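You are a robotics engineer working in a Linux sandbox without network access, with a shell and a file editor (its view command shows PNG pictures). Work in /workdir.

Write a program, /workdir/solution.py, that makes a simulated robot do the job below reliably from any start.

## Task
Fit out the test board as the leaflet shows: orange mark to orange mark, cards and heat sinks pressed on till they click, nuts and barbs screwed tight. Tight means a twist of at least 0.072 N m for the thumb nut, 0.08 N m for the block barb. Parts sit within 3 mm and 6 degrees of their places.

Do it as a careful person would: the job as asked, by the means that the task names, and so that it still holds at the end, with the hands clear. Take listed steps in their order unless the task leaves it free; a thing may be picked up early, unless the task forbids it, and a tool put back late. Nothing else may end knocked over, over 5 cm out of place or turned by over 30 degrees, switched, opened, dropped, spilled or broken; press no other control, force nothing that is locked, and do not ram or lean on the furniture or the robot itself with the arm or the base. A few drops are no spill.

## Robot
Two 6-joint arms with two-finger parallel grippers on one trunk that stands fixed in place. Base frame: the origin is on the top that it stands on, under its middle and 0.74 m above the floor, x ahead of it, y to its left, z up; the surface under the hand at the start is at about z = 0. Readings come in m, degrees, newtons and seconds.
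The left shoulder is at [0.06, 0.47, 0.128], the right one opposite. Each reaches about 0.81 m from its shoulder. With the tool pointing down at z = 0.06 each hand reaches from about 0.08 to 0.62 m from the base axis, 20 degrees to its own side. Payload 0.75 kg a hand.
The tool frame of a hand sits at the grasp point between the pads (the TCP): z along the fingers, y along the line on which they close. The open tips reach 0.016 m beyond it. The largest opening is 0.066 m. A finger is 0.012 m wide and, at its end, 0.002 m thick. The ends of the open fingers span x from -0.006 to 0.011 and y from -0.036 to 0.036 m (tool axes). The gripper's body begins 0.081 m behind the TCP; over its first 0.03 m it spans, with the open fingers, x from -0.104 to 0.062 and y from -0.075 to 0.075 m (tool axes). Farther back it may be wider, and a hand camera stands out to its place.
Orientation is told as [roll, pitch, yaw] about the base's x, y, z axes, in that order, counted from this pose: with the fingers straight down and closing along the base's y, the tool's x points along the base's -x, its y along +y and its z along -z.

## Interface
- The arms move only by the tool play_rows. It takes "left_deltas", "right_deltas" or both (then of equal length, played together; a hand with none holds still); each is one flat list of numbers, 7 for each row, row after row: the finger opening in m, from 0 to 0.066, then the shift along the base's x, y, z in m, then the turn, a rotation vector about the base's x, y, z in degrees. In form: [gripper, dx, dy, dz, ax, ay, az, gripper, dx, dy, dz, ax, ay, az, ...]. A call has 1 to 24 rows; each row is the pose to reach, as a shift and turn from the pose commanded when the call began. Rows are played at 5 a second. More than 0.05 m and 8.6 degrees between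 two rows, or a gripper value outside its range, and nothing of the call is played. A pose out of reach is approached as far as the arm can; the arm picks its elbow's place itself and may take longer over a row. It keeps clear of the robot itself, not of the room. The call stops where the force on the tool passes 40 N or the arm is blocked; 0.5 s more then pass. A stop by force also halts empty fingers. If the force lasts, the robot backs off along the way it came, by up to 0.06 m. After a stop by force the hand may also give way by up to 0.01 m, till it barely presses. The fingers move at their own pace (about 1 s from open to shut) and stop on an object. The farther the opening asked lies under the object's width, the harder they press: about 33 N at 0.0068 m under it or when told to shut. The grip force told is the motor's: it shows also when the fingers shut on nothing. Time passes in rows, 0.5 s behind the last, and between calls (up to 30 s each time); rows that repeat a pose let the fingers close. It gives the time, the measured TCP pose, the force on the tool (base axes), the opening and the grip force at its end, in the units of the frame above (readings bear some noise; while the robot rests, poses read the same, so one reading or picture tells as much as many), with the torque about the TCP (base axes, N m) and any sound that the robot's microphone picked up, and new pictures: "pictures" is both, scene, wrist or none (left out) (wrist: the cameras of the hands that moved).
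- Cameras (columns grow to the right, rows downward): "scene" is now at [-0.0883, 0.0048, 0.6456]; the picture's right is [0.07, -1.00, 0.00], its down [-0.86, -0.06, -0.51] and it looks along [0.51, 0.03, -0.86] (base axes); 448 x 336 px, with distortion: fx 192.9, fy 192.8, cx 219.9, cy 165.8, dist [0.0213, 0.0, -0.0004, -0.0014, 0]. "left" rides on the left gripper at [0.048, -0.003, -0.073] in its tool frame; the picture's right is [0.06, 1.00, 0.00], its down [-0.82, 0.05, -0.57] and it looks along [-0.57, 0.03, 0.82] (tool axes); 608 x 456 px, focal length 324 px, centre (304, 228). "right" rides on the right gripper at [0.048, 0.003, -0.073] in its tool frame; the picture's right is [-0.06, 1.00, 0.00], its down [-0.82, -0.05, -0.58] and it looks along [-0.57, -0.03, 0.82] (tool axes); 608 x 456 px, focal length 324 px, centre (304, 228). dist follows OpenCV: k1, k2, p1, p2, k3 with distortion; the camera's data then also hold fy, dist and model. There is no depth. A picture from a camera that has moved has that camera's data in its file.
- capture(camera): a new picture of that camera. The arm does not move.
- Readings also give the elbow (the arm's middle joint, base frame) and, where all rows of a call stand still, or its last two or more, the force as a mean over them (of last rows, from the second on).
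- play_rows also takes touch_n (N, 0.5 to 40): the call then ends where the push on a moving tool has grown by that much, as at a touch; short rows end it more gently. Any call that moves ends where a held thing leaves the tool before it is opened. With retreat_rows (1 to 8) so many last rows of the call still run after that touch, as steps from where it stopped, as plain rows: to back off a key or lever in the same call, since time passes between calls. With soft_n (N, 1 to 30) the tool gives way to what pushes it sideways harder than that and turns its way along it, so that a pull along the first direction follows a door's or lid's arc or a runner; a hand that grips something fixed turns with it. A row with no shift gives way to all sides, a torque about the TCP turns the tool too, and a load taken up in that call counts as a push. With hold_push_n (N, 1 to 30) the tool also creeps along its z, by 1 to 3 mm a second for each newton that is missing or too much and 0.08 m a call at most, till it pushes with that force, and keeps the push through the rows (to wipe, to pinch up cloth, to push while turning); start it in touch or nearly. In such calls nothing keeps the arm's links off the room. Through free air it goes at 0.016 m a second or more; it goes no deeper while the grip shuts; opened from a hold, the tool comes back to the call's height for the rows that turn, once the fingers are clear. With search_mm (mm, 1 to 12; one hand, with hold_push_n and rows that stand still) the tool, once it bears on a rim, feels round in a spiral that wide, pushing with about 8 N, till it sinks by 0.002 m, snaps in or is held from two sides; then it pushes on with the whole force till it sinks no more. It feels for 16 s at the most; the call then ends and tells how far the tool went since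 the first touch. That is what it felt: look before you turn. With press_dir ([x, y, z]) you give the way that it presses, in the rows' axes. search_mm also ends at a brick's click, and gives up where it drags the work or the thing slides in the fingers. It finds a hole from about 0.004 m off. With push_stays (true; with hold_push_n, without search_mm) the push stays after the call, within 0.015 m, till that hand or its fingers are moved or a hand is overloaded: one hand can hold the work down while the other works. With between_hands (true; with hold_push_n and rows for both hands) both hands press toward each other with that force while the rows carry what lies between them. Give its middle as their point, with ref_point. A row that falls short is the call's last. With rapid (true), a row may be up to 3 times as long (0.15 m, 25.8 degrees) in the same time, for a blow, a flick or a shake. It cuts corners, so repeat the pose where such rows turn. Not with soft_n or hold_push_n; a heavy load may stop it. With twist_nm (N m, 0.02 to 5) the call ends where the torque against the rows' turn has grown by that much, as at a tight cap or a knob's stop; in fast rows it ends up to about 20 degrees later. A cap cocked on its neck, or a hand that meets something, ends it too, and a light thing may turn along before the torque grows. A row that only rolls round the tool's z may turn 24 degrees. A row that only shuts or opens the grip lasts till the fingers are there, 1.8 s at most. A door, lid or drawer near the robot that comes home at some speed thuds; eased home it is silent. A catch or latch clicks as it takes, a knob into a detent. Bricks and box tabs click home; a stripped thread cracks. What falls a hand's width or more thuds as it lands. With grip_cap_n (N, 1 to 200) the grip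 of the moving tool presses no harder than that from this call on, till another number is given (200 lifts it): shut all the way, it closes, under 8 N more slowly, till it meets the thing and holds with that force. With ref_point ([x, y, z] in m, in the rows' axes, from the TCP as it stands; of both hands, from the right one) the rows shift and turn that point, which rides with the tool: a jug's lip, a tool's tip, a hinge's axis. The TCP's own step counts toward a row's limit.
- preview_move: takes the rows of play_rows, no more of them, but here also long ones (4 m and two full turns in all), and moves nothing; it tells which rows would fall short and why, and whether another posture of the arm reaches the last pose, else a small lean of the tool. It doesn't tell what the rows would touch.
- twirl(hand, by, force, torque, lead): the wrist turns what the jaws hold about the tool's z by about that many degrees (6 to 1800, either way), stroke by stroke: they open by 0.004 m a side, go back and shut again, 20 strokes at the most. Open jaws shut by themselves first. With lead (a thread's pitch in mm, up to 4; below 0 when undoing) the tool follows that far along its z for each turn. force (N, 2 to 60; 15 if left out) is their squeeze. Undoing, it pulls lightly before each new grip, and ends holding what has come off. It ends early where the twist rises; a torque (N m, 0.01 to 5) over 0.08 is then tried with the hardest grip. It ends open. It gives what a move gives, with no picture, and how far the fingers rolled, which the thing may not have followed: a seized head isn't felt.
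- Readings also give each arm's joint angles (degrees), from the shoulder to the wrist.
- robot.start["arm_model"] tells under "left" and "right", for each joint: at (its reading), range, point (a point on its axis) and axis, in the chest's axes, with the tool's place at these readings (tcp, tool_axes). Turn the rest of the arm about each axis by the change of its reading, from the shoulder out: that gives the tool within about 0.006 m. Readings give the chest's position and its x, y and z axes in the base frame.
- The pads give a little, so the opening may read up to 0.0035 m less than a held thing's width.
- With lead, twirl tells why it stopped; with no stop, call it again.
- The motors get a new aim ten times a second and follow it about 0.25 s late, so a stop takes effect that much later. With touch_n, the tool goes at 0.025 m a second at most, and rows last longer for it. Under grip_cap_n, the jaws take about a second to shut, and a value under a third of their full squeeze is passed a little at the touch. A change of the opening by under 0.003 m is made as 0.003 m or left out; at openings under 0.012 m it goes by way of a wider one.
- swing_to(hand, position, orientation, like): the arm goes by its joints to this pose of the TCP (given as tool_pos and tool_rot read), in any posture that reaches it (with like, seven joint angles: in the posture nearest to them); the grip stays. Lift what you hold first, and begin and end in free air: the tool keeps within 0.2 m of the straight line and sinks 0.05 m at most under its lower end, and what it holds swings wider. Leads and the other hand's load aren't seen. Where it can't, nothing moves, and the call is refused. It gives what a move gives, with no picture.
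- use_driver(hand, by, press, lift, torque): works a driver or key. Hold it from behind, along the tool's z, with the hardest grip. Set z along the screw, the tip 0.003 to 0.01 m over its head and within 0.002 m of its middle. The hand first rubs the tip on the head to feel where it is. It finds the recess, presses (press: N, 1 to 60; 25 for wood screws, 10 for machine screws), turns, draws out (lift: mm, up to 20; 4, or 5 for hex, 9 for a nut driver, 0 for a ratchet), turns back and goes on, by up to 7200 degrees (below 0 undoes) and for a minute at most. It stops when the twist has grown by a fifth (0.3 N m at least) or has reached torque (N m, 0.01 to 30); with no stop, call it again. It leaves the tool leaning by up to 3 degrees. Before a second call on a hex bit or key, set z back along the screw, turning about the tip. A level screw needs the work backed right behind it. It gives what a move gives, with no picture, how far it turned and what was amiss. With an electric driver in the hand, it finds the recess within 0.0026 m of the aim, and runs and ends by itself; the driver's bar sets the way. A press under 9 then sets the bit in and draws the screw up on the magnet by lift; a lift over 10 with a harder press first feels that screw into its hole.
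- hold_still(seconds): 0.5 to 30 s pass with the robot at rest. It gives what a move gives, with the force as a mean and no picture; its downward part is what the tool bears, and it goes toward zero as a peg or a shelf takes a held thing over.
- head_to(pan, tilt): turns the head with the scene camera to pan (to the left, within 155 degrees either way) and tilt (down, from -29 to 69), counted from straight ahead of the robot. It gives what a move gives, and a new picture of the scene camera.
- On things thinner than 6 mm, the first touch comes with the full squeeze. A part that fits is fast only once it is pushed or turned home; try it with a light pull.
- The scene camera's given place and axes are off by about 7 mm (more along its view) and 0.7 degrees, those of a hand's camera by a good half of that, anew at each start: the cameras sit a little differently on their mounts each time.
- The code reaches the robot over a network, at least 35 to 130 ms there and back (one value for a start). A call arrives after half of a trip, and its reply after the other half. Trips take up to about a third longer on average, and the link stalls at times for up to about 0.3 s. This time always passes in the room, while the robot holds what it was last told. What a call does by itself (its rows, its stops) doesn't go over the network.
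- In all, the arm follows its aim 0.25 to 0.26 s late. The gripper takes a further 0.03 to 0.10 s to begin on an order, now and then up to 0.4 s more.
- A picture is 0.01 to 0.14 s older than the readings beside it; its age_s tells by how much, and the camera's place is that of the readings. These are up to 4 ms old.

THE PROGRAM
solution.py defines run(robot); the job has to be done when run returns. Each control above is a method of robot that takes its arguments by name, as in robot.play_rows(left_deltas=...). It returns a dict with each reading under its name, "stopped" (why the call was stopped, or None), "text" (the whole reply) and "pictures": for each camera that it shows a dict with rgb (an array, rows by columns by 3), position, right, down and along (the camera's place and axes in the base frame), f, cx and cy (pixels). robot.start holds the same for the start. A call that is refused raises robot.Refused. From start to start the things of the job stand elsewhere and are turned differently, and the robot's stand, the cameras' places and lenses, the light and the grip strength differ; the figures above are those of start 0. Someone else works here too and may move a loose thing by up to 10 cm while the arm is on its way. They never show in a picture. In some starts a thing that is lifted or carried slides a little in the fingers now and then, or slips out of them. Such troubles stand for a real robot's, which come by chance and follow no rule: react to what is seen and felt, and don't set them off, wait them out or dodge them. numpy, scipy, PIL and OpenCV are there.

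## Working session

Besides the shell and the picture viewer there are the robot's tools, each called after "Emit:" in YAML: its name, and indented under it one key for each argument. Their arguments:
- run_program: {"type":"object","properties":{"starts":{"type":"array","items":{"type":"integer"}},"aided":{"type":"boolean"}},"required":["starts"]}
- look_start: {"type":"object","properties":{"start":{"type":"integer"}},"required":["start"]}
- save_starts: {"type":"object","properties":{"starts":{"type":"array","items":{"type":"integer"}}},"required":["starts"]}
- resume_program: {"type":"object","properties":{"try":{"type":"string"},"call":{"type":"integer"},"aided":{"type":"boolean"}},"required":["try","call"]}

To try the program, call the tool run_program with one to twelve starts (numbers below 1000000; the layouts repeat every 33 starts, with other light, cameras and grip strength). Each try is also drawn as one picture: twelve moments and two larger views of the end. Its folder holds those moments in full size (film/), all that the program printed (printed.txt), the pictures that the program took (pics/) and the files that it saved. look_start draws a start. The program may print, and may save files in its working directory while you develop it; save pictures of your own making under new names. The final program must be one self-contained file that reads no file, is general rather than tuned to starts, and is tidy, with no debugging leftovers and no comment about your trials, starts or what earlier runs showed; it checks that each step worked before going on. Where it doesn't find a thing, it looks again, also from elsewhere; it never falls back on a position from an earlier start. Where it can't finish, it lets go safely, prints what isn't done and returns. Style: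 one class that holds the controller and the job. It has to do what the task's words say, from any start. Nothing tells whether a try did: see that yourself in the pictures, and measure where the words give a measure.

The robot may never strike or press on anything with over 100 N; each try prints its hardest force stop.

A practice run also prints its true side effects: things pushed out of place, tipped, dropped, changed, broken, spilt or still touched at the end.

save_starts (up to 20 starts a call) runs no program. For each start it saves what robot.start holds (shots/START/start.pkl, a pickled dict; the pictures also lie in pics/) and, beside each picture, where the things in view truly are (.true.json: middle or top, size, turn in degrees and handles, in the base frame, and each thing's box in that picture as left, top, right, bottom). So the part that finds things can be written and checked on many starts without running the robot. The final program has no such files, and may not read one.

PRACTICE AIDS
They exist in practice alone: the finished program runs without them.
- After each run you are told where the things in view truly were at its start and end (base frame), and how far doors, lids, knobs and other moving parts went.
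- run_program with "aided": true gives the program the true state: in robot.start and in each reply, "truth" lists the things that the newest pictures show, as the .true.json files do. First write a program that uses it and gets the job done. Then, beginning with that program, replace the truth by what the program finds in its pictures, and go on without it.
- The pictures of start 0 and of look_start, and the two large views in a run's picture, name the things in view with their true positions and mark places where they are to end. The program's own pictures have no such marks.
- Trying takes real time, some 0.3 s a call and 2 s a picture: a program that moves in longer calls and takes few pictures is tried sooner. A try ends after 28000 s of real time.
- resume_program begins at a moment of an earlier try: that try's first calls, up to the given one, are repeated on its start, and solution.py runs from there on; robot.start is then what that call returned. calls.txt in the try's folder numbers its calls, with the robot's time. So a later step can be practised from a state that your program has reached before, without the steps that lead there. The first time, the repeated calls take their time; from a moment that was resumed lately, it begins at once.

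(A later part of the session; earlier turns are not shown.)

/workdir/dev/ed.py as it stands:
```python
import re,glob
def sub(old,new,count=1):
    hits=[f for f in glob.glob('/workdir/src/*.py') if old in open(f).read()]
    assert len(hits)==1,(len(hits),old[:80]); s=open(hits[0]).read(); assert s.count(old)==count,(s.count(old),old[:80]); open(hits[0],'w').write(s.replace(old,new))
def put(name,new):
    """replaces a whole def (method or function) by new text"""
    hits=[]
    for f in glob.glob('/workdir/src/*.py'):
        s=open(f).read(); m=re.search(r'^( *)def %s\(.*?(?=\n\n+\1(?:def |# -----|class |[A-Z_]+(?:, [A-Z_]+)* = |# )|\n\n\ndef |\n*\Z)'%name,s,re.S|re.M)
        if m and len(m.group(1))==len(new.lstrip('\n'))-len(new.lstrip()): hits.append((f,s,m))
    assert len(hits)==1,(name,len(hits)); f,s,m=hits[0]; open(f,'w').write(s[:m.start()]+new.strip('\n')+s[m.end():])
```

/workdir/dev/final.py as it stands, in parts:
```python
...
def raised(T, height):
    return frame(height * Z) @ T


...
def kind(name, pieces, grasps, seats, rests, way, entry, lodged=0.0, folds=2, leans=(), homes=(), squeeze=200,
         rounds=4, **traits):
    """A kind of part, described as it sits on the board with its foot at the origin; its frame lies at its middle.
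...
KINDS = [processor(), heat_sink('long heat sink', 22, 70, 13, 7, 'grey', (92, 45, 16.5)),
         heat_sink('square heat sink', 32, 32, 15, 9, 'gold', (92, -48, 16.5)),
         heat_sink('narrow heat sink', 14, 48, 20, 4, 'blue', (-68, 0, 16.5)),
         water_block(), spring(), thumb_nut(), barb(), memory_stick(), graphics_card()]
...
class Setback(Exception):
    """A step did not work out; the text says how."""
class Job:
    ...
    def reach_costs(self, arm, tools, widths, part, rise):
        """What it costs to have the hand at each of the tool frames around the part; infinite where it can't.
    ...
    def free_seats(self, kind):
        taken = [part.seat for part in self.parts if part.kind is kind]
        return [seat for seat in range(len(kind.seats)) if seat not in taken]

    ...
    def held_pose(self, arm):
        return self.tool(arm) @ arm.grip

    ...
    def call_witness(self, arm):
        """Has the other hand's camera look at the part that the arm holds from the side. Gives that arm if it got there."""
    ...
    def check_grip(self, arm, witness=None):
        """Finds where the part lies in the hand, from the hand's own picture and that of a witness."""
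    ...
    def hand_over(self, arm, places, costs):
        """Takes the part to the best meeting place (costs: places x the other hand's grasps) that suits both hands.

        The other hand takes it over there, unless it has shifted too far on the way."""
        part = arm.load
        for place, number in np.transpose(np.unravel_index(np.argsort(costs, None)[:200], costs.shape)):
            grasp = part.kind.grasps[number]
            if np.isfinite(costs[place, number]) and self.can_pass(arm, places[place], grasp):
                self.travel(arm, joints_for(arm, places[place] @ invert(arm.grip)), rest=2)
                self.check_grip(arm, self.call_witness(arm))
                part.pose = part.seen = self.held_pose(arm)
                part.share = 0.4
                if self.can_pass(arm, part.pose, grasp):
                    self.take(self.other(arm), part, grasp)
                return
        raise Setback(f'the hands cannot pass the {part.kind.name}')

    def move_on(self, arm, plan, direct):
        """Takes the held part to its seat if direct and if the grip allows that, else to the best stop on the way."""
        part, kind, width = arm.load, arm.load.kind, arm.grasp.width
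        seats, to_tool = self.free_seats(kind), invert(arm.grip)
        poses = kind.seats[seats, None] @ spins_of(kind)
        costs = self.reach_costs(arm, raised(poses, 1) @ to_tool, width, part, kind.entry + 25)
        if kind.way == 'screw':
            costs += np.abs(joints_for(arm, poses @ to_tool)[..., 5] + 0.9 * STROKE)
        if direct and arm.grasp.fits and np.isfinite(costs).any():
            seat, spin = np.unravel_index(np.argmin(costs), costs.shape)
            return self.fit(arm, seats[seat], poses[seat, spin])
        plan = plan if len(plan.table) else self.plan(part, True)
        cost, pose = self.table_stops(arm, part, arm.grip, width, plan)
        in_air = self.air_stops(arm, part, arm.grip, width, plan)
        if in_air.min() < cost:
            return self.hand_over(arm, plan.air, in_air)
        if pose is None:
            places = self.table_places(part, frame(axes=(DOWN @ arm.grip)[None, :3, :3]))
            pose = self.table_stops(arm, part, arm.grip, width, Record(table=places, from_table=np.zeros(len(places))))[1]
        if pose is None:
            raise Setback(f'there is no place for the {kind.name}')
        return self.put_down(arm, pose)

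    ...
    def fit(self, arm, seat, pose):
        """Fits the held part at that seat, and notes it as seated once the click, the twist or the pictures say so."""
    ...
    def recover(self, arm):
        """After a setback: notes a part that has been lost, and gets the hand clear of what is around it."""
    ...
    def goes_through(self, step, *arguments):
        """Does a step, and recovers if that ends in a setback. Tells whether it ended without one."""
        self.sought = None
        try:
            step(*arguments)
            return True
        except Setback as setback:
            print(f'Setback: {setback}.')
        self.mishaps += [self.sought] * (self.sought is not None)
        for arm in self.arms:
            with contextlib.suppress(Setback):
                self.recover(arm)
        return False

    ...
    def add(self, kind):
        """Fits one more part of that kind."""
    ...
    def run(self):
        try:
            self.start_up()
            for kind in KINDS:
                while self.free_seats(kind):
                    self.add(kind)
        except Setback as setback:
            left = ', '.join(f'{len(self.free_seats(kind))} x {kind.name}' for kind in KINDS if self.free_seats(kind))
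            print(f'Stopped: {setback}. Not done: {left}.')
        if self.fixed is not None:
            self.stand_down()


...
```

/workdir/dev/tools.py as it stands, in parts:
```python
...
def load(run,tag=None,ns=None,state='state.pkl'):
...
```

```bash
cd /workdir; cat src/75_plan.py; grep -n "def is_free" -A32 src/60_robot.py
```

```text
    # -------------------------------------------------------------------------- choosing grasps

    def reach_costs(self, arm, tools, widths, part, rise):
        """What it costs to have the hand at each of the tool frames around the part; infinite where it can't.

        The hand must also get to stand back from there, and to rise by that much. Frames cost more near the robot itself
        and the ends of the joints' ranges, with the elbow almost stretched, and where something has gone wrong."""
        shape, tools = tools.shape[:-2], tools.reshape(-1, 4, 4)
        widths, q = np.broadcast_to(widths, shape).ravel(), joints_for(arm, tools)
        rows = np.flatnonzero(within_range(arm, q) & (carry(tools, PALM.corners)[..., 2].min(1) > 5))
        ends = np.repeat(q[None], 3, 0)
        if len(rows):
            ends[1:, rows] = joints_for(arm, backed(tools[rows], STAND_OFF)), joints_for(arm, raised(tools[rows], rise))
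        rows, costs = rows[within_range(arm, ends[:, rows], 0.3 * DEG).all(0)], np.full(len(q), np.inf)
        for width in np.unique(widths[rows]):
            own = rows[widths[rows] == width]
            for end, play, cost in ((0, PLAY[0], np.inf), (1, PLAY[0], 0.6), (0, PLAY[1], 0.0)):
                own = own[self.is_free(arm, ends[end, own], 0, min(width + play, 66), part, alone=True)]
                costs[own] = cost
        costs[rows] += 0.3 * np.maximum(5 - off_own_body(arm, q[rows]), 0)
        slack = np.abs(ends[..., None, :] - JOINT_RANGE[arm.name]).min(2) / DEG
        costs += 0.4 * (np.maximum(1 - slack[0] / (15, 15, 15, 20, 15, 40), 0) ** 2).sum(1)
        costs += np.maximum(2.5 - slack.min((0, 2)), 0) + np.maximum(1.85 - q[:, 2] / (29 * DEG), 0) ** 2
        for mishap in self.mishaps:
            costs += 1.5 * (length(carry(tools, HAND_MARKS) - carry(mishap, HAND_MARKS)).mean(1) < 22)
        return costs.reshape(shape)

    def grasp_costs(self, part, poses, rise):
        """The costs of all grasps at each of the part's poses (arms x poses x grasps)."""
        kind = part.kind
        return kind.cost + np.array([self.reach_costs(arm, poses[:, None] @ kind.tool, kind.width, part, rise)
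                                     for arm in self.arms])

    def free_seats(self, kind):
        taken = [part.seat for part in self.parts if part.kind is kind]
        return [seat for seat in range(len(kind.seats)) if seat not in taken]

    def table_places(self, part, rests):
        """Poses in which the part can be put down on the bare table, half of them within reach of both arms."""
        kind, heights = part.kind, self.heights(part)[0]
        count = np.clip(15000 // len(kind.grasps), 80, 400)
        room = cv2.distanceTransform(np.uint8(heights <= heights.min()), cv2.DIST_L2, 3)
        spots = np.c_[self.random.uniform(*TABLE, (20000, 2)), np.zeros(20000)]
        spots = spots[room.take(cell_of(spots)) > kind.radius + 12]
        shared = np.max([length(spots - arm.shoulder[:3, 3]) for arm in self.arms], 0)
        spots = np.vstack([self.random.choice(spots[np.argsort(shared)[:960]], count), spots[length(spots) < 420][:count]])
        rests = rests[self.random.choice(len(rests), len(spots)) * (self.random.random(len(spots)) < 0.4)]
        rests = rests @ spins_of(kind)[self.random.integers(kind.folds or 1, size=len(spots))]
        return on_table(kind, frame(spots) @ about(Z, self.random.uniform(0, 2 * np.pi, len(spots))) @ rests)

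    def meeting_places(self, count):
        """Poses in the air between the arms at which one can hand a part to the other."""
        spots = carry(self.base, self.random.uniform((190, -70, 170), (400, 70, 330), (count, 3)))
        return frame(spots, Rotation.from_quat(self.random.normal(size=(count, 4))).as_matrix())

    def hands_agree(self, kind, first, width):
        """Which of a kind's grasps leave room for another hand that holds the part with the first."""
        bodies = hand_bodies(first, width + PLAY[1])
        points = np.array([hand_points(width + PLAY[1])[0] for width in kind.width])
        places = carry(kind.tool, points)
        return ~touching(places, 6 + 6 * (points[..., 2] < -40), bodies).any(1)

    def plan(self, part, thorough, aside=False):
        """What it costs to get the part fitted from each grasp of each arm, and from each stop on the way.

        thorough: with stops at all. aside: the part is to be put down on the table in any case."""
        kind = part.kind
        seats = (kind.seats[self.free_seats(kind), None] @ spins_of(kind)[:kind.folds or 1]).reshape(-1, 4, 4)
        final = np.where(kind.fits, self.grasp_costs(part, seats, kind.entry + 25).min(1), np.inf)
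        plan = Record(held=final, table=np.zeros((0, 4, 4)), air=np.zeros((0, 4, 4)))
        if not (thorough or aside):
            return plan
        plan.table = self.table_places(part, kind.rests)
        at_rest = self.grasp_costs(part, plan.table, LIFT)
        if kind.radius > 50:
            plan.air = self.meeting_places(900)
            in_air = self.grasp_costs(part, plan.air, 0)
            clash = np.where([self.hands_agree(kind, *grasp) for grasp in zip(kind.tool, kind.width)], 0, np.inf)
        for _ in range(3):
            plan.from_table = STOP_COST + (at_rest + plan.held[:, None]).min((0, 2))
            held = (at_rest + plan.from_table[:, None]).min(1)
            if len(plan.air):
                plan.from_air = STOP_COST + in_air + plan.held[:, None]
                onward = np.array([(plan.from_air[::-1] + row).min(2) for row in clash]).transpose(1, 2, 0)
                held = np.minimum(held, (in_air + onward).min(1))
            plan.held = np.minimum(final, held)
        if aside:
            plan.from_table, plan.air = np.minimum(plan.from_table, 20), plan.air[:0]
            plan.held = (at_rest + plan.from_table[:, None]).min(1)
        return plan

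    def choose_grasp(self, part, plan):
        """The best of the listed grasps of a resting part: its cost, the arm and the grasp."""
        costs = self.grasp_costs(part, part.pose[None], LIFT)[:, 0] + plan.held
        costs += self.random.uniform(0, 0.02, costs.shape)
        side, number = np.unravel_index(np.argmin(costs), costs.shape)
        return costs[side, number], self.arms[side], part.kind.grasps[number]

    def table_stops(self, arm, part, grip, width, plan):
        """The cost and the pose at which the hand best lets go of the part at one of the plan's places on the table.

        Where the hand would get too low, it sets the part down tilted or drops it a little."""
        righting = unit(np.cross((plan.table @ invert(grip))[:, :3, 2], -Z))
        best = np.inf, None
        for degrees, height, cost in ((0, 0, 0), (7, 0, 1.5), (0, 3, 2), (12, 2, 4), (20, 3, 9)):
            if cost + plan.from_table.min() < best[0]:
                poses = nudged(plan.table, np.c_[0 * righting, degrees * DEG * righting])
                poses = raised(on_table(part.kind, poses), height)
                costs = cost + np.minimum(plan.from_table, 20) + self.reach_costs(arm, poses @ invert(grip), width, part, LIFT)
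                best = min(best, (costs.min(), poses[np.argmin(costs)]), key=lambda stop: stop[0])
        return best

    def air_stops(self, arm, part, grip, width, plan):
        """What it costs to pass the part on, at each of the plan's places in the air and to each grasp."""
        if not len(plan.air):
            return np.full((1, 1), np.inf)
        costs = self.reach_costs(arm, plan.air @ invert(grip), width, part, 0)[:, None] + plan.from_air[int(arm is self.arms[0])]
        return np.where(self.hands_agree(part.kind, invert(grip), width), costs, np.inf)

    def improvise(self, part, plan):
        """Grasps for a part that the listed ones don't get at, each with its cost and its arm."""
        kind, found = part.kind, []
        numbers, tools, starts, skews = stray_grasps(kind, self.random, 60000)
        steep = np.flatnonzero(((part.pose @ starts)[:, 2, 2] < -0.3) & (skews < 22 * DEG))
        for arm in self.arms:
            rows = steep[within_range(arm, joints_for(arm, part.pose @ starts[steep]))][:3000]
            for rim in (-2.5, 2):
                ends = between_fingers(kind, tools[rows], rim)
                rows = rows[(np.abs(ends * [[-1], [1]] - kind.width[numbers[rows]] / 2) < 0.8).all(0)]
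            low, high = between_fingers(kind, starts[rows], 2)
            centred, spans = starts[rows] @ frame(np.outer(low + high, Y) / 2), 2 * np.ceil((high - low) / 2)
            costs = 4 + np.sinh(skews[rows] / (7 * DEG)) + length(carry(invert(tools[rows]), kind.bulk[None])[:, 0, ::2] - (3, 10)) / 15
            costs += 2 * self.reach_costs(arm, part.pose @ centred, spans, part, LIFT) + np.where(spans > 61, np.inf, 0)
            for k in np.argsort(costs)[:min(np.isfinite(costs).sum(), 5)]:
                grasp = Record(tool=tools[rows[k]], start=centred[k], width=kind.width[numbers[rows[k]]], span=spans[k], fits=False)
                if not touching(carry(grasp.start, hand_points(grasp.span + 2)[0]), 0, [(kind.model, UPRIGHT)]).any():
                    hold = arm, part, invert(grasp.tool), grasp.width, plan
                    found.append((costs[k] + min(self.table_stops(*hold)[0], self.air_stops(*hold).min(), 25), arm, grasp))
        return found

    def best_grasp(self, part, aside):
        """The cost, the arm and the grasp by which a resting part is best taken, and the plan for what follows."""
        for thorough in (False, True):
            plan = self.plan(part, thorough, aside)
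            best = self.choose_grasp(part, plan)
            if best[0] < STOP_COST or aside:
                break
        for bar in (6, 12, 20, 30):
            if len(plan.table) and best[0] > plan.from_table.min() + bar:
                best = min([best, *self.improvise(part, plan)], key=lambda option: option[0])
        return *best, plan
201:    def is_free(self, arm, q, level=0, opening=None, ignored=None, alone=False):
202-        """Whether the arm is in range and clear at each row of q, by the margin of that level at least.
203-
204-        From level 1 on, what the hand holds counts too. alone: as if the other arm were not there."""
205-        free, level = within_range(arm, q), np.broadcast_to(level, len(q))
206-        free[free] = off_own_body(arm, q[free]) > np.minimum(4 * level[free] - 3, 5)
207-        points, least = hand_points(arm.width if opening is None else opening)
208-        if arm.load is not None and arm.load is not ignored:
209-            held = carry(arm.grip, arm.load.kind.outline)
210-            points, least = np.vstack([points, held]), np.r_[least, np.full(len(held), -1)]
211-        maps, count, other = self.heights(ignored), len(points), self.other(arm)
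212-        neighbours = self.bodies(other)
213-        if other.load is not None and other.load is not ignored:
214-            neighbours.append((other.load.kind.model, self.tool(other) @ other.grip))
215-        for rows in np.array_split(np.flatnonzero(free), free.sum() // 600 + 1) if free.any() else ():
216-            upper, fore, tool = np.float32(true_links(arm, q[rows]))
217-            wanted = level[rows, None]
218-            places = np.hstack([carry(T, np.float32(own))
219-                                for T, own in ((tool, points), (fore, FORE_POINTS), (upper, UPPER_POINTS))])
220-            levels = np.hstack([np.maximum(wanted, least), np.tile(np.clip(wanted, 2, 3), places.shape[1] - count)])
221-            hit = 10 * places[..., 2] < maps.take(levels * maps[0].size + cell_of(places))
222-            hit[:, :count] &= (wanted > 0) | (least >= 0)
223-            clear = ~hit.any(1)
224-            if not alone:
225-                clear[clear] = ~touching(places[clear], np.take(MARGINS, np.maximum(levels[clear], 2)), neighbours).any(1)
226-            free[rows] = clear
227-        return free
228-
229-    def route(self, arm, goal, tries=120):
230-        """A clear way of joint readings to the goal, or None. The margins grow with the distance from its ends."""
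231-        ends = np.array([to_cylinder(arm.q), to_cylinder(goal)])
232-        tools = true_tool(arm, np.array([arm.q, goal]))
233-        for k in range(tries):
```

```bash
cd /workdir; cat dev/build.py; cat src/60_robot.py
```

```text
import glob,sys,re
src=''.join(open(f).read() for f in sorted(glob.glob('/workdir/src/[0-9]*.py')))
open('/workdir/dev/job.py','w').write(src)
final='\n'.join(l for l in src.split('\n') if not l.strip().startswith('self.note(') and not l.endswith('# dev'))
compile(final,'final','exec'); open('/workdir/dev/final.py','w').write(final)
print(len(src.split('\n')),'lines; final',len(final.split('\n')))


# ------------------------------------------------------------------------------------ the job

STAND_OFF, LIFT, STROKE = 35.0, 40.0, 150 * DEG
PLAY = (5.0, 11.0)  # By how much the fingers open beyond a part's width: where it is tight, and elsewhere.
STOP_COST = 3.0


class Setback(Exception):
    """A step did not work out; the text says how."""


class Job:
    """The controller of both arms and the job that they do."""

    def __init__(self, robot):
        self.robot = robot
        self.random = np.random.default_rng(0)
        self.arms = [Record(name=name, shoulder=frame(place), errors=np.zeros(23), doubt=np.diag(ARM_SPREAD ** 2),
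                            sightings=[], bias=np.zeros(6), opening=66.0, load=None, stray=np.zeros(6))
                     for name, place in SHOULDERS.items()]
        self.base, self.parts, self.leaflet = np.eye(4), [], None
        self.fixed, self.maps, self.blanks, self.written_off = None, {}, [], {}
        self.missed_at, self.sought, self.mishaps, self.clicked, self.halt = None, None, [], False, None
        self.read(robot.start)
        for arm in self.arms:
            arm.aim, arm.adrift = arm.q, True

    # -------------------------------------------------------------------------- readings and rows

    def call(self, control, **arguments):
        try:
            reply = getattr(self.robot, control)(**arguments)
        except self.robot.Refused as refusal:
            raise Setback(f'{control} was refused ({refusal})') from None
        self.read(reply)
        heard = ' '.join(line for line in reply['text'].splitlines() if 'heard' in line)
        self.clicked = 'snap' in heard or 'click' in heard or self.clicked and 'pop' not in heard
        return reply

    def read(self, reply):
        for arm in self.arms:
            if f'{arm.name}_tool_pos' in reply:
                axes = Rotation.from_euler('xyz', reply[f'{arm.name}_tool_rot'], degrees=True).as_matrix()
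                place = 1000 * np.array(reply[f'{arm.name}_tool_pos']) - SHOULDERS[arm.name]
                arm.q = inverse(frame(place, axes) @ DOWN)
                arm.width = 1000 * reply[f'{arm.name}_grip_width']
                arm.squeeze = reply[f'{arm.name}_gripper_force']
                arm.force = np.array(reply[f'{arm.name}_force'])
                arm.torque = np.array(reply[f'{arm.name}_ft_torque'])
                arm.angles = list(reply[f'{arm.name}_joint angles'])

    def tool(self, arm):
        """Where the tool is, by the arm's model and by what the last picture from near here made of it."""
        return nudged(true_tool(arm, arm.q), arm.stray)

    def play(self, arm, rows, opening=None, touches=False, **options):
        """Plays rows of joint readings to reach. Tells whether the call ran to its end.

        A joint that is to move is led by the dead band of its friction. One that is to stay is aimed at the middle
        of that band, where its motor's jitter does not stir it.
        touches: the tool may be held up short of the last row, and then goes on bearing on what it has met."""
        if arm.adrift:
            self.anchor(arm)
        arm.opening = arm.opening if opening is None else float(np.clip(opening, 0, 66))
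        start, anchor, idle, aims = arm.q, arm.q, np.full(6, 2), []
        lead = arm.aim - start - dead_band(start)[0] - arm.bias
        for q in rows:
            middle, half = dead_band(q)
            moving = np.abs(q - anchor) > 0.02 * DEG
            idle = np.where(moving, 0, idle + 1)
            lead = np.where(moving, np.sign(q - anchor) * half, lead * (touches | (idle < 2)))
            anchor = np.where(moving, q, anchor)
            aims.append(q + middle + arm.bias + lead)
        tools = forward(np.array([arm.aim, *aims]))
        steps, strides = gap(tools[1:], tools[0]), gap(tools[1:], tools[:-1])
        if length(strides[:, :3]).max() > 48 or length(strides[:, 3:]).max() > 8.2 * DEG:
            options['rapid'] = True
        deltas = np.c_[np.full(len(aims), arm.opening / 1000), steps[:, :3] / 1000, steps[:, 3:] / DEG]
        reply = self.call('play_rows', **{f'{arm.name}_deltas': deltas.ravel().tolist()}, pictures='none', **options)
        arm.aim, self.halt = aims[-1], reply['stopped'] or 'out of reach' in reply['text'] and 'a pose is out of reach'
        if self.halt:
            for each in self.arms:
                each.aim, each.adrift = each.q, True
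            return False
        if not touches:
            arm.bias += 0.2 * (anchor != start) * np.clip(rows[-1] - arm.q, -0.5 * DEG, 0.5 * DEG)
        return True

    def anchor(self, arm):
        """Commands the arm's present pose outright, so that the rows' origin is known exactly again."""
        aim = arm.q + dead_band(arm.q)[0]
        tool = frame(SHOULDERS[arm.name]) @ forward(aim) @ DOWN
        with contextlib.suppress(Setback):
            self.call('swing_to', hand=arm.name, position=(tool[:3, 3] / 1000).tolist(), like=arm.angles,
                      orientation=Rotation.from_matrix(tool[:3, :3]).as_euler('xyz', degrees=True).tolist())
            arm.aim, arm.adrift = aim, False

    def follow(self, arm, way, speed=60.0, opening=None, rest=0, **options):
        """Moves along a way of joint readings at up to speed mm a row, easing off at its end.

        The more weight the shoulder bears, the slower it turns, above all when it lifts a large part."""
        way = np.vstack([arm.q, way])
        tools = forward(way)
        steps = gap(tools[1:], tools[:-1])
        strides = np.diff(way, axis=0) / DEG
        heavy = (strides[:, 1] < 0) & (arm.load is not None and arm.load.kind.radius > 50)
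        pace = np.maximum(9.5 - (7 + 2.3 * heavy) * np.abs(weight_moments(way[1:])[:, 0]), 0.6)
        cost = np.max([length(steps[:, :3]) / speed, length(steps[:, 3:]) / (min(speed / 3.5, 19) * DEG),
                       np.abs(strides[:, 1]) / pace, np.abs(strides[:, 2]) / 10], 0)
        clock = np.r_[0, np.cumsum(cost + 1e-9)]
        times = np.linspace(0, clock[-1], int(np.ceil(clock[-1] + 0.3)) + 1)[1:]
        if clock[-1] * speed > 40:
            times = np.r_[times[:-1] * (1 - 0.2 / len(times)), clock[-1] - 0.2 * times[0], clock[-1]]
        rows = np.stack([np.interp(np.r_[times, [clock[-1]] * rest], clock, joint) for joint in way.T], -1)
        return all(self.play(arm, part, opening, **options) for part in np.array_split(rows, -(-len(rows) // 24)))

    def straight_way(self, arm, start, goal):
        step = gap(goal, start)
        count = int(max(length(step[:3]) / 6, length(step[3:]) / (4 * DEG))) + 2
        return joints_for(arm, nudged(start, np.linspace(0, 1, count)[1:, None] * step - arm.stray))

    def arc_way(self, start, goal):
        a, b = to_cylinder(start), to_cylinder(goal)
        count = int(np.max(np.abs(b - a) / (1.5 * DEG, 12, 12, 4 * DEG, 4 * DEG, 6 * DEG))) + 2
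        return from_cylinder(np.linspace(a, b, count)[1:])

    def slide(self, arm, *goals, speed=20.0, **options):
        """Takes the tool straight to each of the goals in turn."""
        way = [self.straight_way(arm, start, goal) for start, goal in zip((self.tool(arm), *goals), goals)]
        if not self.follow(arm, np.vstack(way), speed, **options):
            raise Setback(self.halt)

    def settle(self, arm, goal, point, leeway, tries=5):
        """Brings a point that rides on the tool (a frame in its axes) to where it is with the tool at the goal.

        leeway: how far it may stay off, along and about the three axes. Each try stirs the joints as little as it can."""
        for _ in range(tries):
            place = self.tool(arm) @ point
            miss = gap(goal @ point, place) / leeway
            if length(miss) < 1:
                return
            base = shoulder_frame(arm)
            slopes = np.kron(np.eye(2), base[:3, :3]) @ jacobian(
                arm.q + joint_errors(arm, arm.q), (invert(base) @ place)[:3, 3]) / leeway[:, None]
            choices = slopes * grid(*[(0, 1)] * 6)[1:, None]
            effort = 0.01 * (slopes ** 2).sum(0) + 0.2 / (2 * DEG) ** 2
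            steps = np.linalg.solve(choices.transpose(0, 2, 1) @ choices + np.diag(effort), (miss @ choices)[..., None])[..., 0]
            left = ((miss - steps @ slopes.T) ** 2).sum(1) + steps ** 2 @ effort + 0.4 * ((choices * JITTER) ** 2).sum((1, 2))
            step = steps[np.argmin(left)]
            if not self.play(arm, [arm.q + step / max(np.abs(step).max() / (4 * DEG), 1)] * 3):
                raise Setback(self.halt)

    def set_fingers(self, arm, opening, **options):
        return self.play(arm, [arm.q], opening, True, **options)

    def relax(self, arm):
        """Takes the push off the tool."""
        self.play(arm, [arm.q] * 2)

    # -------------------------------------------------------------------------- room to move

    def furnish(self, floor=0, slack=0):
        """Maps what stands fixed. floor: the height of what may lie unseen; slack: the doubt in the arms' places."""
        self.fixed, self.maps = np.zeros(MAP_SHAPE, np.int16), {}
        for model, T in self.furniture():
            heap(self.fixed, model, T)
        self.fixed = cv2.dilate(np.maximum(self.fixed, 10 * floor), np.ones((2 * slack + 1,) * 2, np.uint8)) + 10 * slack

    def furniture(self):
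        return [(BOARD, UPRIGHT), (STORES, UPRIGHT), (ROOM, UPRIGHT), (MAST, self.base),
                *[(ARM_FOOT, arm.shoulder) for arm in self.arms],
                (LEAFLET_ROOM, UPRIGHT) if self.leaflet is None else (LEAFLET, self.leaflet)]

    def resting(self, ignored=None):
        return [(part.kind.model, part.pose) for part in self.parts
                if part is not ignored and all(part is not arm.load for arm in self.arms)]

    def heights(self, ignored=None):
        """The height maps, one for each margin, of all that stands fixed and of the parts at rest."""
        bodies = self.resting(ignored)
        key = b''.join(T.tobytes() for _, T in bodies)
        if key not in self.maps:
            heights = self.fixed.copy()
            for model, T in bodies:
                heap(heights, model, T)
            self.maps = dict([*self.maps.items()][-1:] + [(key, with_margins(heights))])
        return self.maps[key]

    def other(self, arm):
        return self.arms[arm is self.arms[0]]

    def free_arms(self):
        return [arm for arm in self.arms if arm.load is None]

    def bodies(self, arm, q=None, opening=None):
        upper, fore, tool = true_links(arm, arm.q if q is None else q)
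        return hand_bodies(tool, arm.width if opening is None else opening) + [(FORE, fore), (UPPER, upper)]

    def is_free(self, arm, q, level=0, opening=None, ignored=None, alone=False):
        """Whether the arm is in range and clear at each row of q, by the margin of that level at least.

        From level 1 on, what the hand holds counts too. alone: as if the other arm were not there."""
        free, level = within_range(arm, q), np.broadcast_to(level, len(q))
        free[free] = off_own_body(arm, q[free]) > np.minimum(4 * level[free] - 3, 5)
        points, least = hand_points(arm.width if opening is None else opening)
        if arm.load is not None and arm.load is not ignored:
            held = carry(arm.grip, arm.load.kind.outline)
            points, least = np.vstack([points, held]), np.r_[least, np.full(len(held), -1)]
        maps, count, other = self.heights(ignored), len(points), self.other(arm)
        neighbours = self.bodies(other)
        if other.load is not None and other.load is not ignored:
            neighbours.append((other.load.kind.model, self.tool(other) @ other.grip))
        for rows in np.array_split(np.flatnonzero(free), free.sum() // 600 + 1) if free.any() else ():
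            upper, fore, tool = np.float32(true_links(arm, q[rows]))
            wanted = level[rows, None]
            places = np.hstack([carry(T, np.float32(own))
                                for T, own in ((tool, points), (fore, FORE_POINTS), (upper, UPPER_POINTS))])
            levels = np.hstack([np.maximum(wanted, least), np.tile(np.clip(wanted, 2, 3), places.shape[1] - count)])
            hit = 10 * places[..., 2] < maps.take(levels * maps[0].size + cell_of(places))
            hit[:, :count] &= (wanted > 0) | (least >= 0)
            clear = ~hit.any(1)
            if not alone:
                clear[clear] = ~touching(places[clear], np.take(MARGINS, np.maximum(levels[clear], 2)), neighbours).any(1)
            free[rows] = clear
        return free

    def route(self, arm, goal, tries=120):
        """A clear way of joint readings to the goal, or None. The margins grow with the distance from its ends."""
        ends = np.array([to_cylinder(arm.q), to_cylinder(goal)])
        tools = true_tool(arm, np.array([arm.q, goal]))
        for k in range(tries):
            size = min(k / 40, 1) * self.random.uniform(0.3, 1)
            bends = ends + size * (self.random.normal(size=(2, 6)) * (0.25, 70, 50, 0.2, 0.2, 0.5) + (0, -30, 170, 0, 0, 0))
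            bends[:, 3:5] += size * self.random.random() * ((0, np.pi) - ends[:, 3:5])
            bends[:, 1] = np.minimum(bends[:, 1], np.sqrt(np.maximum(600 ** 2 - bends[:, 2] ** 2, 0)))
            stops = [arm.q, *(from_cylinder(bends) if k else []), goal]
            way = np.vstack([self.arc_way(a, b) for a, b in zip(stops, stops[1:])])
            marks = carry(true_tool(arm, way), HAND_MARKS)[:, None] - carry(tools, HAND_MARKS)
            away = length(marks).mean(-1)
            level = np.minimum(np.digitize(away.min(1), (12, 28, 55, 100)), 4 - 3 * k // tries)
            excused = (away[:, 0] < 8) | ((away[:, 0] < 40) & ~within_range(arm, way) & within_range(arm, way, -3 * DEG))
            if (self.is_free(arm, way, level) | excused).all():
                return way
        return None

    def travel(self, arm, goal, **options):
        """Goes to the joint readings by a clear way; the other arm makes room if it has to."""
        other = self.other(arm)
        if other.load is None and length(true_tool(arm, goal)[:2, 3] - self.tool(other)[:2, 3]) < 380:
            self.park(other)
        way, arm.stray = self.route(arm, goal), np.zeros(6)
        if way is None and other.load is None and self.park(other):
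            way = self.route(arm, goal)
        if way is None:
            raise Setback(f'no clear way for the {arm.name} arm')
        if not self.follow(arm, way, 50 if arm.load is None else 36, **options):
            raise Setback(self.halt)

    def parking(self, arm, outward):
        side = 1 if arm.name == 'left' else -1
        return from_cylinder(np.array([side * outward * DEG, 230, 300, 0, np.pi, 0]))

    def park(self, arm):
        """Takes the arm out of the other's way. Tells whether it moved."""
        places = np.array([self.parking(arm, outward) for outward in (25, 15, 5, -5)])
        if np.abs(places - arm.q).max(1).min() < 5 * DEG and self.is_free(arm, arm.q[None], 3)[0]:
            return False
        for goal in places[self.is_free(arm, places, 3)]:
            way = self.route(arm, goal)
            if way is not None:
                return self.follow(arm, way, 50)
        return False

    # -------------------------------------------------------------------------- pictures and calibration

    def shoot(self, camera):
        picture = self.call('capture', camera=camera)['pictures'][camera]
        pose = facing(picture['along'], picture['down'], 1000 * np.array(picture['position']))
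        return Record(rgb=np.ascontiguousarray(picture['rgb'], np.uint8), pose=pose, f=picture['f'],
                      centre=np.array([picture['cx'], picture['cy']]) - 0.5)

    def look(self, arm):
        """A picture of the hand's camera. Where it shows the board, the arm's model learns from it."""
        view = self.shoot(arm.name)
        view.arm, view.width, view.cover = arm, arm.width, self.bodies(self.other(arm))
        view.q = inverse(frame(-np.array(SHOULDERS[arm.name])) @ view.pose @ invert(MOUNTS[arm.name]))
        view.pose, slope = camera_model(arm, view.q)
        spread = np.sqrt(np.diag(slope @ arm.doubt @ slope.T))
        slack = float(np.clip(np.ceil(3 * (length(spread[:2]) + 250 * length(spread[3:]))), 7, 60))
        pixels, depth = project(view, np.c_[PADS, np.full(len(PADS), BOARD_TOP)])
        seen = ((pixels > 0) & (pixels < view.rgb.shape[1::-1])).all(1) & (depth > 0) & (depth < 380)
        view.fix, guess = None, view.pose
        for _ in range(0 if seen.sum() < 25 else 1 if slack < 12 else 7):
            view.fix = view.fix or locate_by_pads(view, slack)
            view.pose = nudged(guess, slope @ np.linalg.cholesky(arm.doubt) @ self.random.normal(size=23))
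        if view.fix:
            arm.sightings.append((view.q, view.fix[0], np.linalg.inv(view.fix[1] + doubt_of(0.15, 0.03))))
            refit_arm(arm)
        self.place_view(view)
        arm.stray = gap(view.tool, true_tool(arm, view.q))
        return view

    def place_view(self, view):
        """Sets where a picture was taken, by the arm's model and by the pads that it shows."""
        view.pose = camera_model(view.arm, view.q)[0]
        if view.fix:
            own, model = np.linalg.inv(view.fix[1]), np.linalg.inv(doubt_of(0.3, 0.06))
            view.pose = nudged(view.pose, np.linalg.solve(own + model, own @ gap(view.fix[0], view.pose)))
        view.tool = view.pose @ invert(mount_frame(view.arm))
        view.blockers = hand_bodies(view.tool, view.width)[:2] + self.bodies(view.arm, view.q)[3:] + view.cover
        return view

    def set_base(self, base):
        for arm in self.arms:
            shoulder = base @ frame(SHOULDERS[arm.name])
            if arm.sightings:
                arm.errors[10:13] -= gap(shoulder, arm.shoulder)[:3]
            arm.shoulder = shoulder
        self.base = base

    def find_board(self):
        """Sets the world frame roughly, by the green board in the scene camera's picture."""
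        for arm in self.arms:
            self.follow(arm, self.arc_way(arm.q, self.parking(arm, 0)), 50)
        for pan in (0, 20, -20):
            self.call('head_to', pan=pan, tilt=58)
            view = self.shoot('scene')
            top = from_above(view, view.rgb, (50, -350), (110, 190), 4, BOARD_TOP)
            green = cv2.morphologyEx(is_green(top).astype(np.uint8), cv2.MORPH_OPEN, np.ones((2, 2)))
            green = cv2.morphologyEx(green, cv2.MORPH_CLOSE, np.ones((7, 7)))
            share = cv2.blur(green.astype(np.float32), (61, 57), borderType=cv2.BORDER_CONSTANT)
            if share.max() > 0.35:
                middle = np.argwhere(share > 0.97 * share.max()).mean(0) * 4 + (50, -350)
                return self.set_base(frame((32 - middle[0], -middle[1], 0)))
        raise Setback('the board is not in sight')

    def camera_at(self, arm, spots, slant, distances, count, row=110):
        """Joint readings of random views that show the spots above the fingers, from up to that slant."""
        draw = self.random.uniform
        sight = unit(np.c_[draw(-slant, slant, (count, 2)), -np.ones(count)])
        eyes = facing(sight, about(Z, draw(-np.pi, np.pi, count))[:, :3, 1], spots - draw(*distances, (count, 1)) * sight)
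        mount = mount_frame(arm)
        return joints_for(arm, eyes @ invert(facing(mount[:3, :3] @ (0, row - 228, 324), Y, mount[:3, 3])))

    def reaches(self, arm, q):
        """Takes the open hand there. Tells whether a way led there."""
        try:
            self.travel(arm, q, rest=2)
        except Setback:
            return False
        if arm.width < 64:
            self.set_fingers(arm, 66)
        return True

    def visit(self, arm, q):
        return self.look(arm) if self.reaches(arm, q) else None

    def calibrate(self, arm):
        """Looks at the board from the places that tell most about the arm's errors. Gives the pictures."""
        spots = np.c_[self.random.uniform((-30, -80), (80, 80), (2500, 2)), np.full(2500, BOARD_TOP)]
        q = self.camera_at(arm, spots, 0.9, (215, 310), 2500, 120)
        q = q[within_range(arm, q, 4 * DEG) & self.is_free(arm, q, 2)][:150]
        slopes = np.array([camera_model(arm, row)[1] for row in q]) / np.r_[[0.3] * 3, [0.06 * DEG] * 3][:, None]
        views = []
        while len(arm.sightings) < 8:
            if len(views) > 20 or not len(q):
                raise Setback(f'the {arm.name} camera cannot make out the board')
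            gain = np.linalg.slogdet(np.eye(6) + slopes @ arm.doubt @ slopes.transpose(0, 2, 1))[1]
            best = np.argmax(gain - 0.5 * np.abs(q - arm.q).max(1))
            views.append(self.visit(arm, q[best]))
            q, slopes = np.delete(q, best, 0), np.delete(slopes, best, 0)
        self.set_base(frame(arm.errors[10:13] * (1, 1, 0)) @ self.base)
        self.park(arm)
        self.find_fingers(arm)
        return [view for view in views if view]

    def find_fingers(self, arm):
        """Learns where the camera sits on the hand, from the fingers' outlines at three openings."""
        mount, sights = mount_frame(arm), []
        for opening in (20, 42, 66):
            self.follow(arm, [arm.q], opening=opening, rest=3)
            view = self.shoot(arm.name)
            view.pose = mount
            sights += [(build(placed(frame(side * arm.width / 2 * Y), FINGER_LINES[side].pieces)), view, ())
                       for side in (-1, 1)]
        fits = [fit_edges(sights, frame(dz * Z), doubt_of((0.6, 0.6, 3), (0.2, 0.2, 1)), UPRIGHT, (6, 3, 2))
                for dz in (-4, 0, 4)]
        tool, doubt, share = max(fits, key=lambda fit: fit[2])
        lever = np.eye(6)
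        lever[:3, 3:] = np.cross(np.eye(3), mount[:3, 3]).T
        if share > 0.25:
            weight = np.linalg.inv(lever @ (doubt + doubt_of(0.25, 0.25)) @ lever.T)
            arm.sightings.append((None, invert(tool) @ mount, weight))
            refit_arm(arm)

    def shown(self, view, spots, heights):
        """Which spots on the table a picture shows from near enough and past all that stands in the way."""
        rays = view.pose[:3, 3] - spots
        seen = (length(rays) < 430) & (rays[:, 2] > 0.62 * length(rays)) & (project(view, spots)[1] > 0)
        pixels = np.clip(project(view, spots)[0], 0, np.array(view.open.shape[::-1]) - 1).astype(int)
        seen &= view.open[pixels[:, 1], pixels[:, 0]]
        line = spots[seen] + rays[seen] * np.array([0.03, 0.06, 0.12, 0.2, 0.35, 0.6])[:, None, None]
        seen[seen] = (line[..., 2] > height_at(heights, line)).all(0)
        return seen

    def survey(self, views, region, times):
        """Adds pictures till all of the region has been seen that many times, as far as the arms get to see it."""
        heights, spots = self.ground(), grid(*[np.arange(low, high, 22) for low, high in region.T])
        spots = np.c_[spots, height_at(heights, spots) + 6]
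        spots = spots[spots[:, 2] < 36]

        def tally(view):
            view.open = ~outline_mask(view, view.blockers, 10)
            view.open[:10] = view.open[380:] = view.open[:, :10] = view.open[:, -10:] = False
            return self.shown(view, spots, heights)

        counts = sum(map(tally, views), np.zeros(len(spots)))
        for arm in sorted(self.free_arms(), key=lambda arm: not views or views[-1].arm is not arm):
            q = self.camera_at(arm, self.random.choice(spots, 2500), 0.45, (270, 330), 2500, 100)
            q = q[within_range(arm, q, 2 * DEG) & self.is_free(arm, q, 3, 66, alone=True)][:300]
            mount = mount_frame(arm)
            blank = Record(rgb=np.zeros((456, 608)), f=324.0, centre=np.array([304, 228]), pose=mount,
                           blockers=hand_bodies(UPRIGHT, 66)[:2])
            tally(blank)
            sights = np.array([self.shown(Record(**{**vars(blank), 'pose': pose}), spots, heights)
                               for pose in true_tool(arm, q) @ mount]).reshape(len(q), len(spots))
            own = length(spots - arm.shoulder[:3, 3]) < length(spots - self.other(arm).shoulder[:3, 3]) + 60
            while len(q):
                gains = sights @ (np.maximum(times - counts, 0) ** 2 * own) / times
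                best = np.argmax(gains * (1 - 0.08 * np.abs(q - arm.q).max(1)))
                if gains[best] < 0.006 * len(spots) + 1:
                    break
                view, sights[best] = self.visit(arm, q[best]), False
                if view:
                    views.append(view)
                    counts += tally(view)
```

```bash
cd /workdir; cat src/10_geometry.py | head -120; ls runs/032_start94 runs/032_start94/pics | head -30; head -c 900 runs/032_start94/calls.txt
```

```text
"""Fits out the test board with two arms.

Lengths are in mm and angles in radians unless a name says otherwise. The world frame has the
board's axes (x away from the robot, y to its left, z up) and its origin on the table top, under
the middle of the processor socket. A frame is a 4 x 4 matrix.
"""
import contextlib
import itertools
from types import SimpleNamespace as Record

import cv2
import numpy as np
from scipy.spatial import ConvexHull, cKDTree
from scipy.spatial.transform import Rotation

cv2.setNumThreads(1)

# ------------------------------------------------------------------------------------ geometry

X, Y, Z = np.eye(3)
DEG = np.pi / 180


def unit(v):
    v = np.asarray(v, float)
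    return v / np.maximum(np.linalg.norm(v, axis=-1, keepdims=True), 1e-12)


def length(v):
    return np.linalg.norm(v, axis=-1)


def frame(p=(0, 0, 0), axes=np.eye(3)):
    """The frame(s) with origin p and the given axes as columns."""
    p, axes = np.asarray(p, float), np.asarray(axes, float)
    T = np.zeros(np.broadcast_shapes(p.shape[:-1], axes.shape[:-2]) + (4, 4))
    T[..., :3, :3], T[..., :3, 3], T[..., 3, 3] = axes, p, 1
    return T


def turn(vector):
    """The frame(s) turned by a rotation vector."""
    v = np.asarray(vector, float)
    return frame(axes=Rotation.from_rotvec(v.reshape(-1, 3)).as_matrix().reshape(v.shape + (3,)))


def about(axis, angle):
    return turn(np.multiply.outer(angle, axis))


def turn_of(T):
    return Rotation.from_matrix(T[..., :3, :3]).as_rotvec()


def invert(T):
    axes = np.swapaxes(T[..., :3, :3], -1, -2)
    return frame(-(axes @ T[..., :3, 3:])[..., 0], axes)


def carry(T, points):
    """Points (n x 3) taken through one frame or many."""
    return points @ np.swapaxes(T[..., :3, :3], -1, -2) + T[..., None, :3, 3]


def nudged(T, step):
    """T shifted by step[:3] and turned about its own origin by step[3:], in the outer axes."""
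    return frame(T[..., :3, 3] + step[..., :3], turn(step[..., 3:])[..., :3, :3] @ T[..., :3, :3])


def gap(goal, T):
    """The step that nudges T onto goal."""
    return np.concatenate([goal[..., :3, 3] - T[..., :3, 3], turn_of(goal @ invert(T))], -1)


def raised(T, height):
    return frame(height * Z) @ T


def backed(T, distance):
    return T @ frame(-distance * Z)


def facing(z, y, p=(0, 0, 0)):
    """The frame(s) at p with the given z axis, and a y axis as near to y as can be."""
    z = unit(z)
    x = unit(np.cross(y, z))
    z = np.broadcast_to(z, x.shape)
    return frame(p, np.stack([x, np.cross(z, x), z], -1))


def grid(*axes):
    return np.stack(np.meshgrid(*axes, indexing='ij'), -1).reshape(-1, len(axes)).astype(float)


# ------------------------------------------------------------------------------------ the arms

UPPER_ARM, ELBOW_SET, FOREARM, HAND = np.hypot(59.55, 300), np.arctan2(59.55, 300), 300.0, 199.7
SHOULDERS = {'left': (59.9, 470, 128), 'right': (59.9, -470, 128)}
MOUNTS = {'left': frame((47.7, -2.85, -72.1)) @ turn(np.radians((-28.07, -26.43, 83.64))),
          'right': frame((47.7, 2.85, -73.6)) @ turn(np.radians((-26.86, -28.51, 90.21)))}
DOWN = frame(axes=np.diag([-1.0, 1.0, -1.0]))
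JOINT_AXES = np.array([Z, Y, Y, Z, Y, Z])
LINKS = np.array([0 * Z, 0 * Z, (59.55, 0, 300), FOREARM * Z, 0 * Z, HAND * Z])
JOINT_RANGE = {'left': np.radians([(-75.5, -95, 19, -110, 14, -168), (62, 68, 160, 110, 122, 168)]),
               'right': np.radians([(-62, -95, 19, -110, 14, -168), (75.5, 68, 160, 110, 122, 168)])}
SAG, FRICTION = np.radians([0, 1.43, 0.55, 0.45, 0.2, 0]), np.radians([0.15, 0.22, 0.17, 0.1, 0.14, 0.12])
JITTER = np.radians([0.1, 0.14, 0.2, 0.14, 0.18, 0.19])
STIFFNESS = np.array([200, 550, 550, 110, 250, 50]) * 1000.0  # N mm for a radian
# What is unknown about an arm: joint offsets, sag of four joints, shoulder frame, hand length, camera mount.
ARM_SPREAD = np.r_[[3 * DEG] * 6, [0.3 * DEG] * 4, 25, 25, 2, 0.3 * DEG, 0.3 * DEG, 0.1 * DEG,
                   1, [3] * 3, [0.7 * DEG] * 3]


def link_frames(q):
    """The frames behind the six joints, from the shoulder; the last is the tool's."""
    steps = turn(np.asarray(q)[..., None] * JOINT_AXES)
    steps[..., :3, 3] = LINKS
    for j in range(1, 6):
        steps[..., j, :, :] = steps[..., j - 1, :, :] @ steps[..., j, :, :]
    return steps
runs/032_start94:
calls.txt
film
film.png
out.txt
pics
printed.txt
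solution.py
state.pkl
w

runs/032_start94/pics:
000_left.json
000_left.png
000_right.json
000_right.png
000_scene.json
000_scene.png
006_scene.json
006_scene.png
007_scene.json
007_scene.png
009_right.json
009_right.png
012_right.json
012_right.png
014_right.json
014_right.png
017_right.json
017_right.png
1 0.8 s swing_to
2 3.5 s play_rows
3 4.3 s swing_to
4 6.2 s play_rows
5 7.4 s head_to
6 7.4 s capture
7 11.0 s play_rows
8 11.1 s capture
9 15.5 s play_rows
10 15.6 s capture
11 19.3 s play_rows
12 19.3 s capture
13 22.6 s play_rows
14 22.6 s capture
15 25.7 s play_rows
16 25.7 s capture
17 28.5 s play_rows
18 28.6 s capture
19 32.2 s play_rows
20 32.2 s capture
21 34.4 s play_rows
22 34.5 s capture
23 37.5 s play_rows
24 38.8 s play_rows
25 38.9 s capture
26 40.3 s play_rows
27 40.3 s capture
28 42.1 s play_rows
29 42.2 s capture
30 46.7 s play_rows
31 46.8 s capture
32 50.5 s play_rows
33 50.5 s capture
34 53.0 s play_rows
35 53.1 s capture
36 57.1 s play_rows
37 57.2 s capture
38 60.8 s play_rows
39 60.8 s capture
40 64.0 s play_rows
41 64.1 s capture
42 66.2 s play_rows
43 66.3 s capture
44 69.1 s play_rows
45 69.2 s capture
46 72.6 s play_rows
47 74.0 s play_rows
48 74.0 s capture
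4
```

```bash
cd /workdir; cat > /tmp/x.py <<'E'
from ed import *
sub('''        if direct and arm.grasp.fits and np.isfinite(costs).any():
            seat, spin = np.unravel_index(np.argmin(costs), costs.shape)
            return self.fit(arm, seats[seat], poses[seat, spin])
''','''        if direct and arm.grasp.fits:
            if np.isfinite(costs).any():
                seat, spin = np.unravel_index(np.argmin(costs), costs.shape)
                return self.fit(arm, seats[seat], poses[seat, spin])
            meant = raised(poses, 1) @ arm.grasp.tool
            self.mishaps += list(meant[np.isfinite(self.reach_costs(arm, meant, width, part, kind.entry + 25))][:2])
''')
sub('''                self.check_grip(arm, self.call_witness(arm))
                part.pose = part.seen = self.held_pose(arm)
''','''                for _ in range(3):
                    self.check_grip(arm, self.call_witness(arm))
                    if arm.share > 0.3:
                        break
                part.pose = part.seen = self.held_pose(arm)
''')
sub('''class Setback(Exception):
    """A step did not work out; the text says how."""
''','''class Setback(Exception):
    """A step did not work out; the text says how."""


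FAULTS = (Setback, ArithmeticError, LookupError, ValueError)  # A reckoning that comes to nothing is a setback, too.
''')
sub('''        except Setback as setback:
            print(f'Setback: {setback}.')
''','''        except FAULTS as fault:
            self.report(f'Setback: {fault}.')
            traceback.print_exc(file=sys.stdout) if not isinstance(fault, Setback) else 0  # dev
''')
sub('''            with contextlib.suppress(Setback):
                self.recover(arm)''','''            with contextlib.suppress(*FAULTS):
                self.recover(arm)''')
sub('''                    self.add(kind)
        except Setback as setback:
            left = ', '.join(f'{len(self.free_seats(kind))} x {kind.name}' for kind in KINDS if self.free_seats(kind))
            print(f'Stopped: {setback}. Not done: {left}.')
''','''                    self.add(kind)
                    self.report(f'Fitted: {kind.name}.')
        except FAULTS as fault:
            left = ', '.join(f'{len(self.free_seats(kind))} x {kind.name}' for kind in KINDS if self.free_seats(kind))
            self.report(f'Stopped: {fault}. Not done: {left}.')
''')
sub('''    def read(self, reply):
''','''    def report(self, text):
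        print(f'{self.clock:6.0f} s  {text}', flush=True)

    def read(self, reply):
        self.clock = reply.get('t', self.clock)
''')
sub('''        self.missed_at, self.sought, self.mishaps, self.clicked, self.halt = None, None, [], False, None
''','''        self.missed_at, self.sought, self.mishaps = None, None, []
        self.clock, self.clicked, self.halt = 0.0, False, None
''')
sub('''import itertools
''','''import itertools
import sys, traceback  # dev
''')
E
cd dev; PYTHONPATH=. python3 /tmp/x.py; python3 build.py; ./py lint.py; python3 - <<'E'
import pickle,glob
f=glob.glob('/workdir/shots/*/start.pkl')[0]; s=pickle.load(open(f,'rb')); print({k:type(v).__name__ for k,v in s.items()})
E
grep -n "#" final.py | grep -v "# -----" | cut -c1-190; grep -n -i "start[s ]\|trial\|earlier\|run " final.py | grep '"""\|#' | cut -c1-170; awk 'length>135' final.py | wc -l; grep -n "print(" final.py
```

```text
2666 lines; final 2641
undefined set()
self? {'note'}
unused ['run', '__init__', 'run'] []
[ True  True] [] True
{'stopped': 'NoneType', 'text': 'str', 't': 'float', 'left_tool_pos': 'list', 'left_tool_rot': 'list', 'left_force': 'list', 'left_ft_torque': 'list', 'left_grip_width': 'float', 'left_gripper_force': 'float', 'left_joint angles': 'list', 'left_elbow': 'list', 'right_tool_pos': 'list', 'right_tool_rot': 'list', 'right_force': 'list', 'right_ft_torque': 'list', 'right_grip_width': 'float', 'right_gripper_force': 'float', 'right_joint angles': 'list', 'right_elbow': 'list', 'chest position': 'list', 'chest axes': 'list', 'head pan, tilt': 'list', 'pictures': 'dict', 'arm_model': 'dict'}
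108:STIFFNESS = np.array([200, 550, 550, 110, 250, 50]) * 1000.0  # N mm for a radian
109:# What is unknown about an arm: joint offsets, sag of four joints, shoulder frame, hand length, camera mount.
358:# x, y of the solder pads in the board's print; the cameras find their place by them.
426:# The leaflet may stand anywhere in here until it has been seen.
668:# In the leaflet's order.
1220:PLAY = (5.0, 11.0)  # By how much the fingers open beyond a part's width: where it is tight, and elsewhere.
1228:FAULTS = (Setback, ArithmeticError, LookupError, ValueError)  # A reckoning that comes to nothing is a setback, too.
757:    """The image laid on a level plane: rows run along x and columns along y, from the corner."""
2
1261:        print(f'{self.clock:6.0f} s  {text}', flush=True)
```

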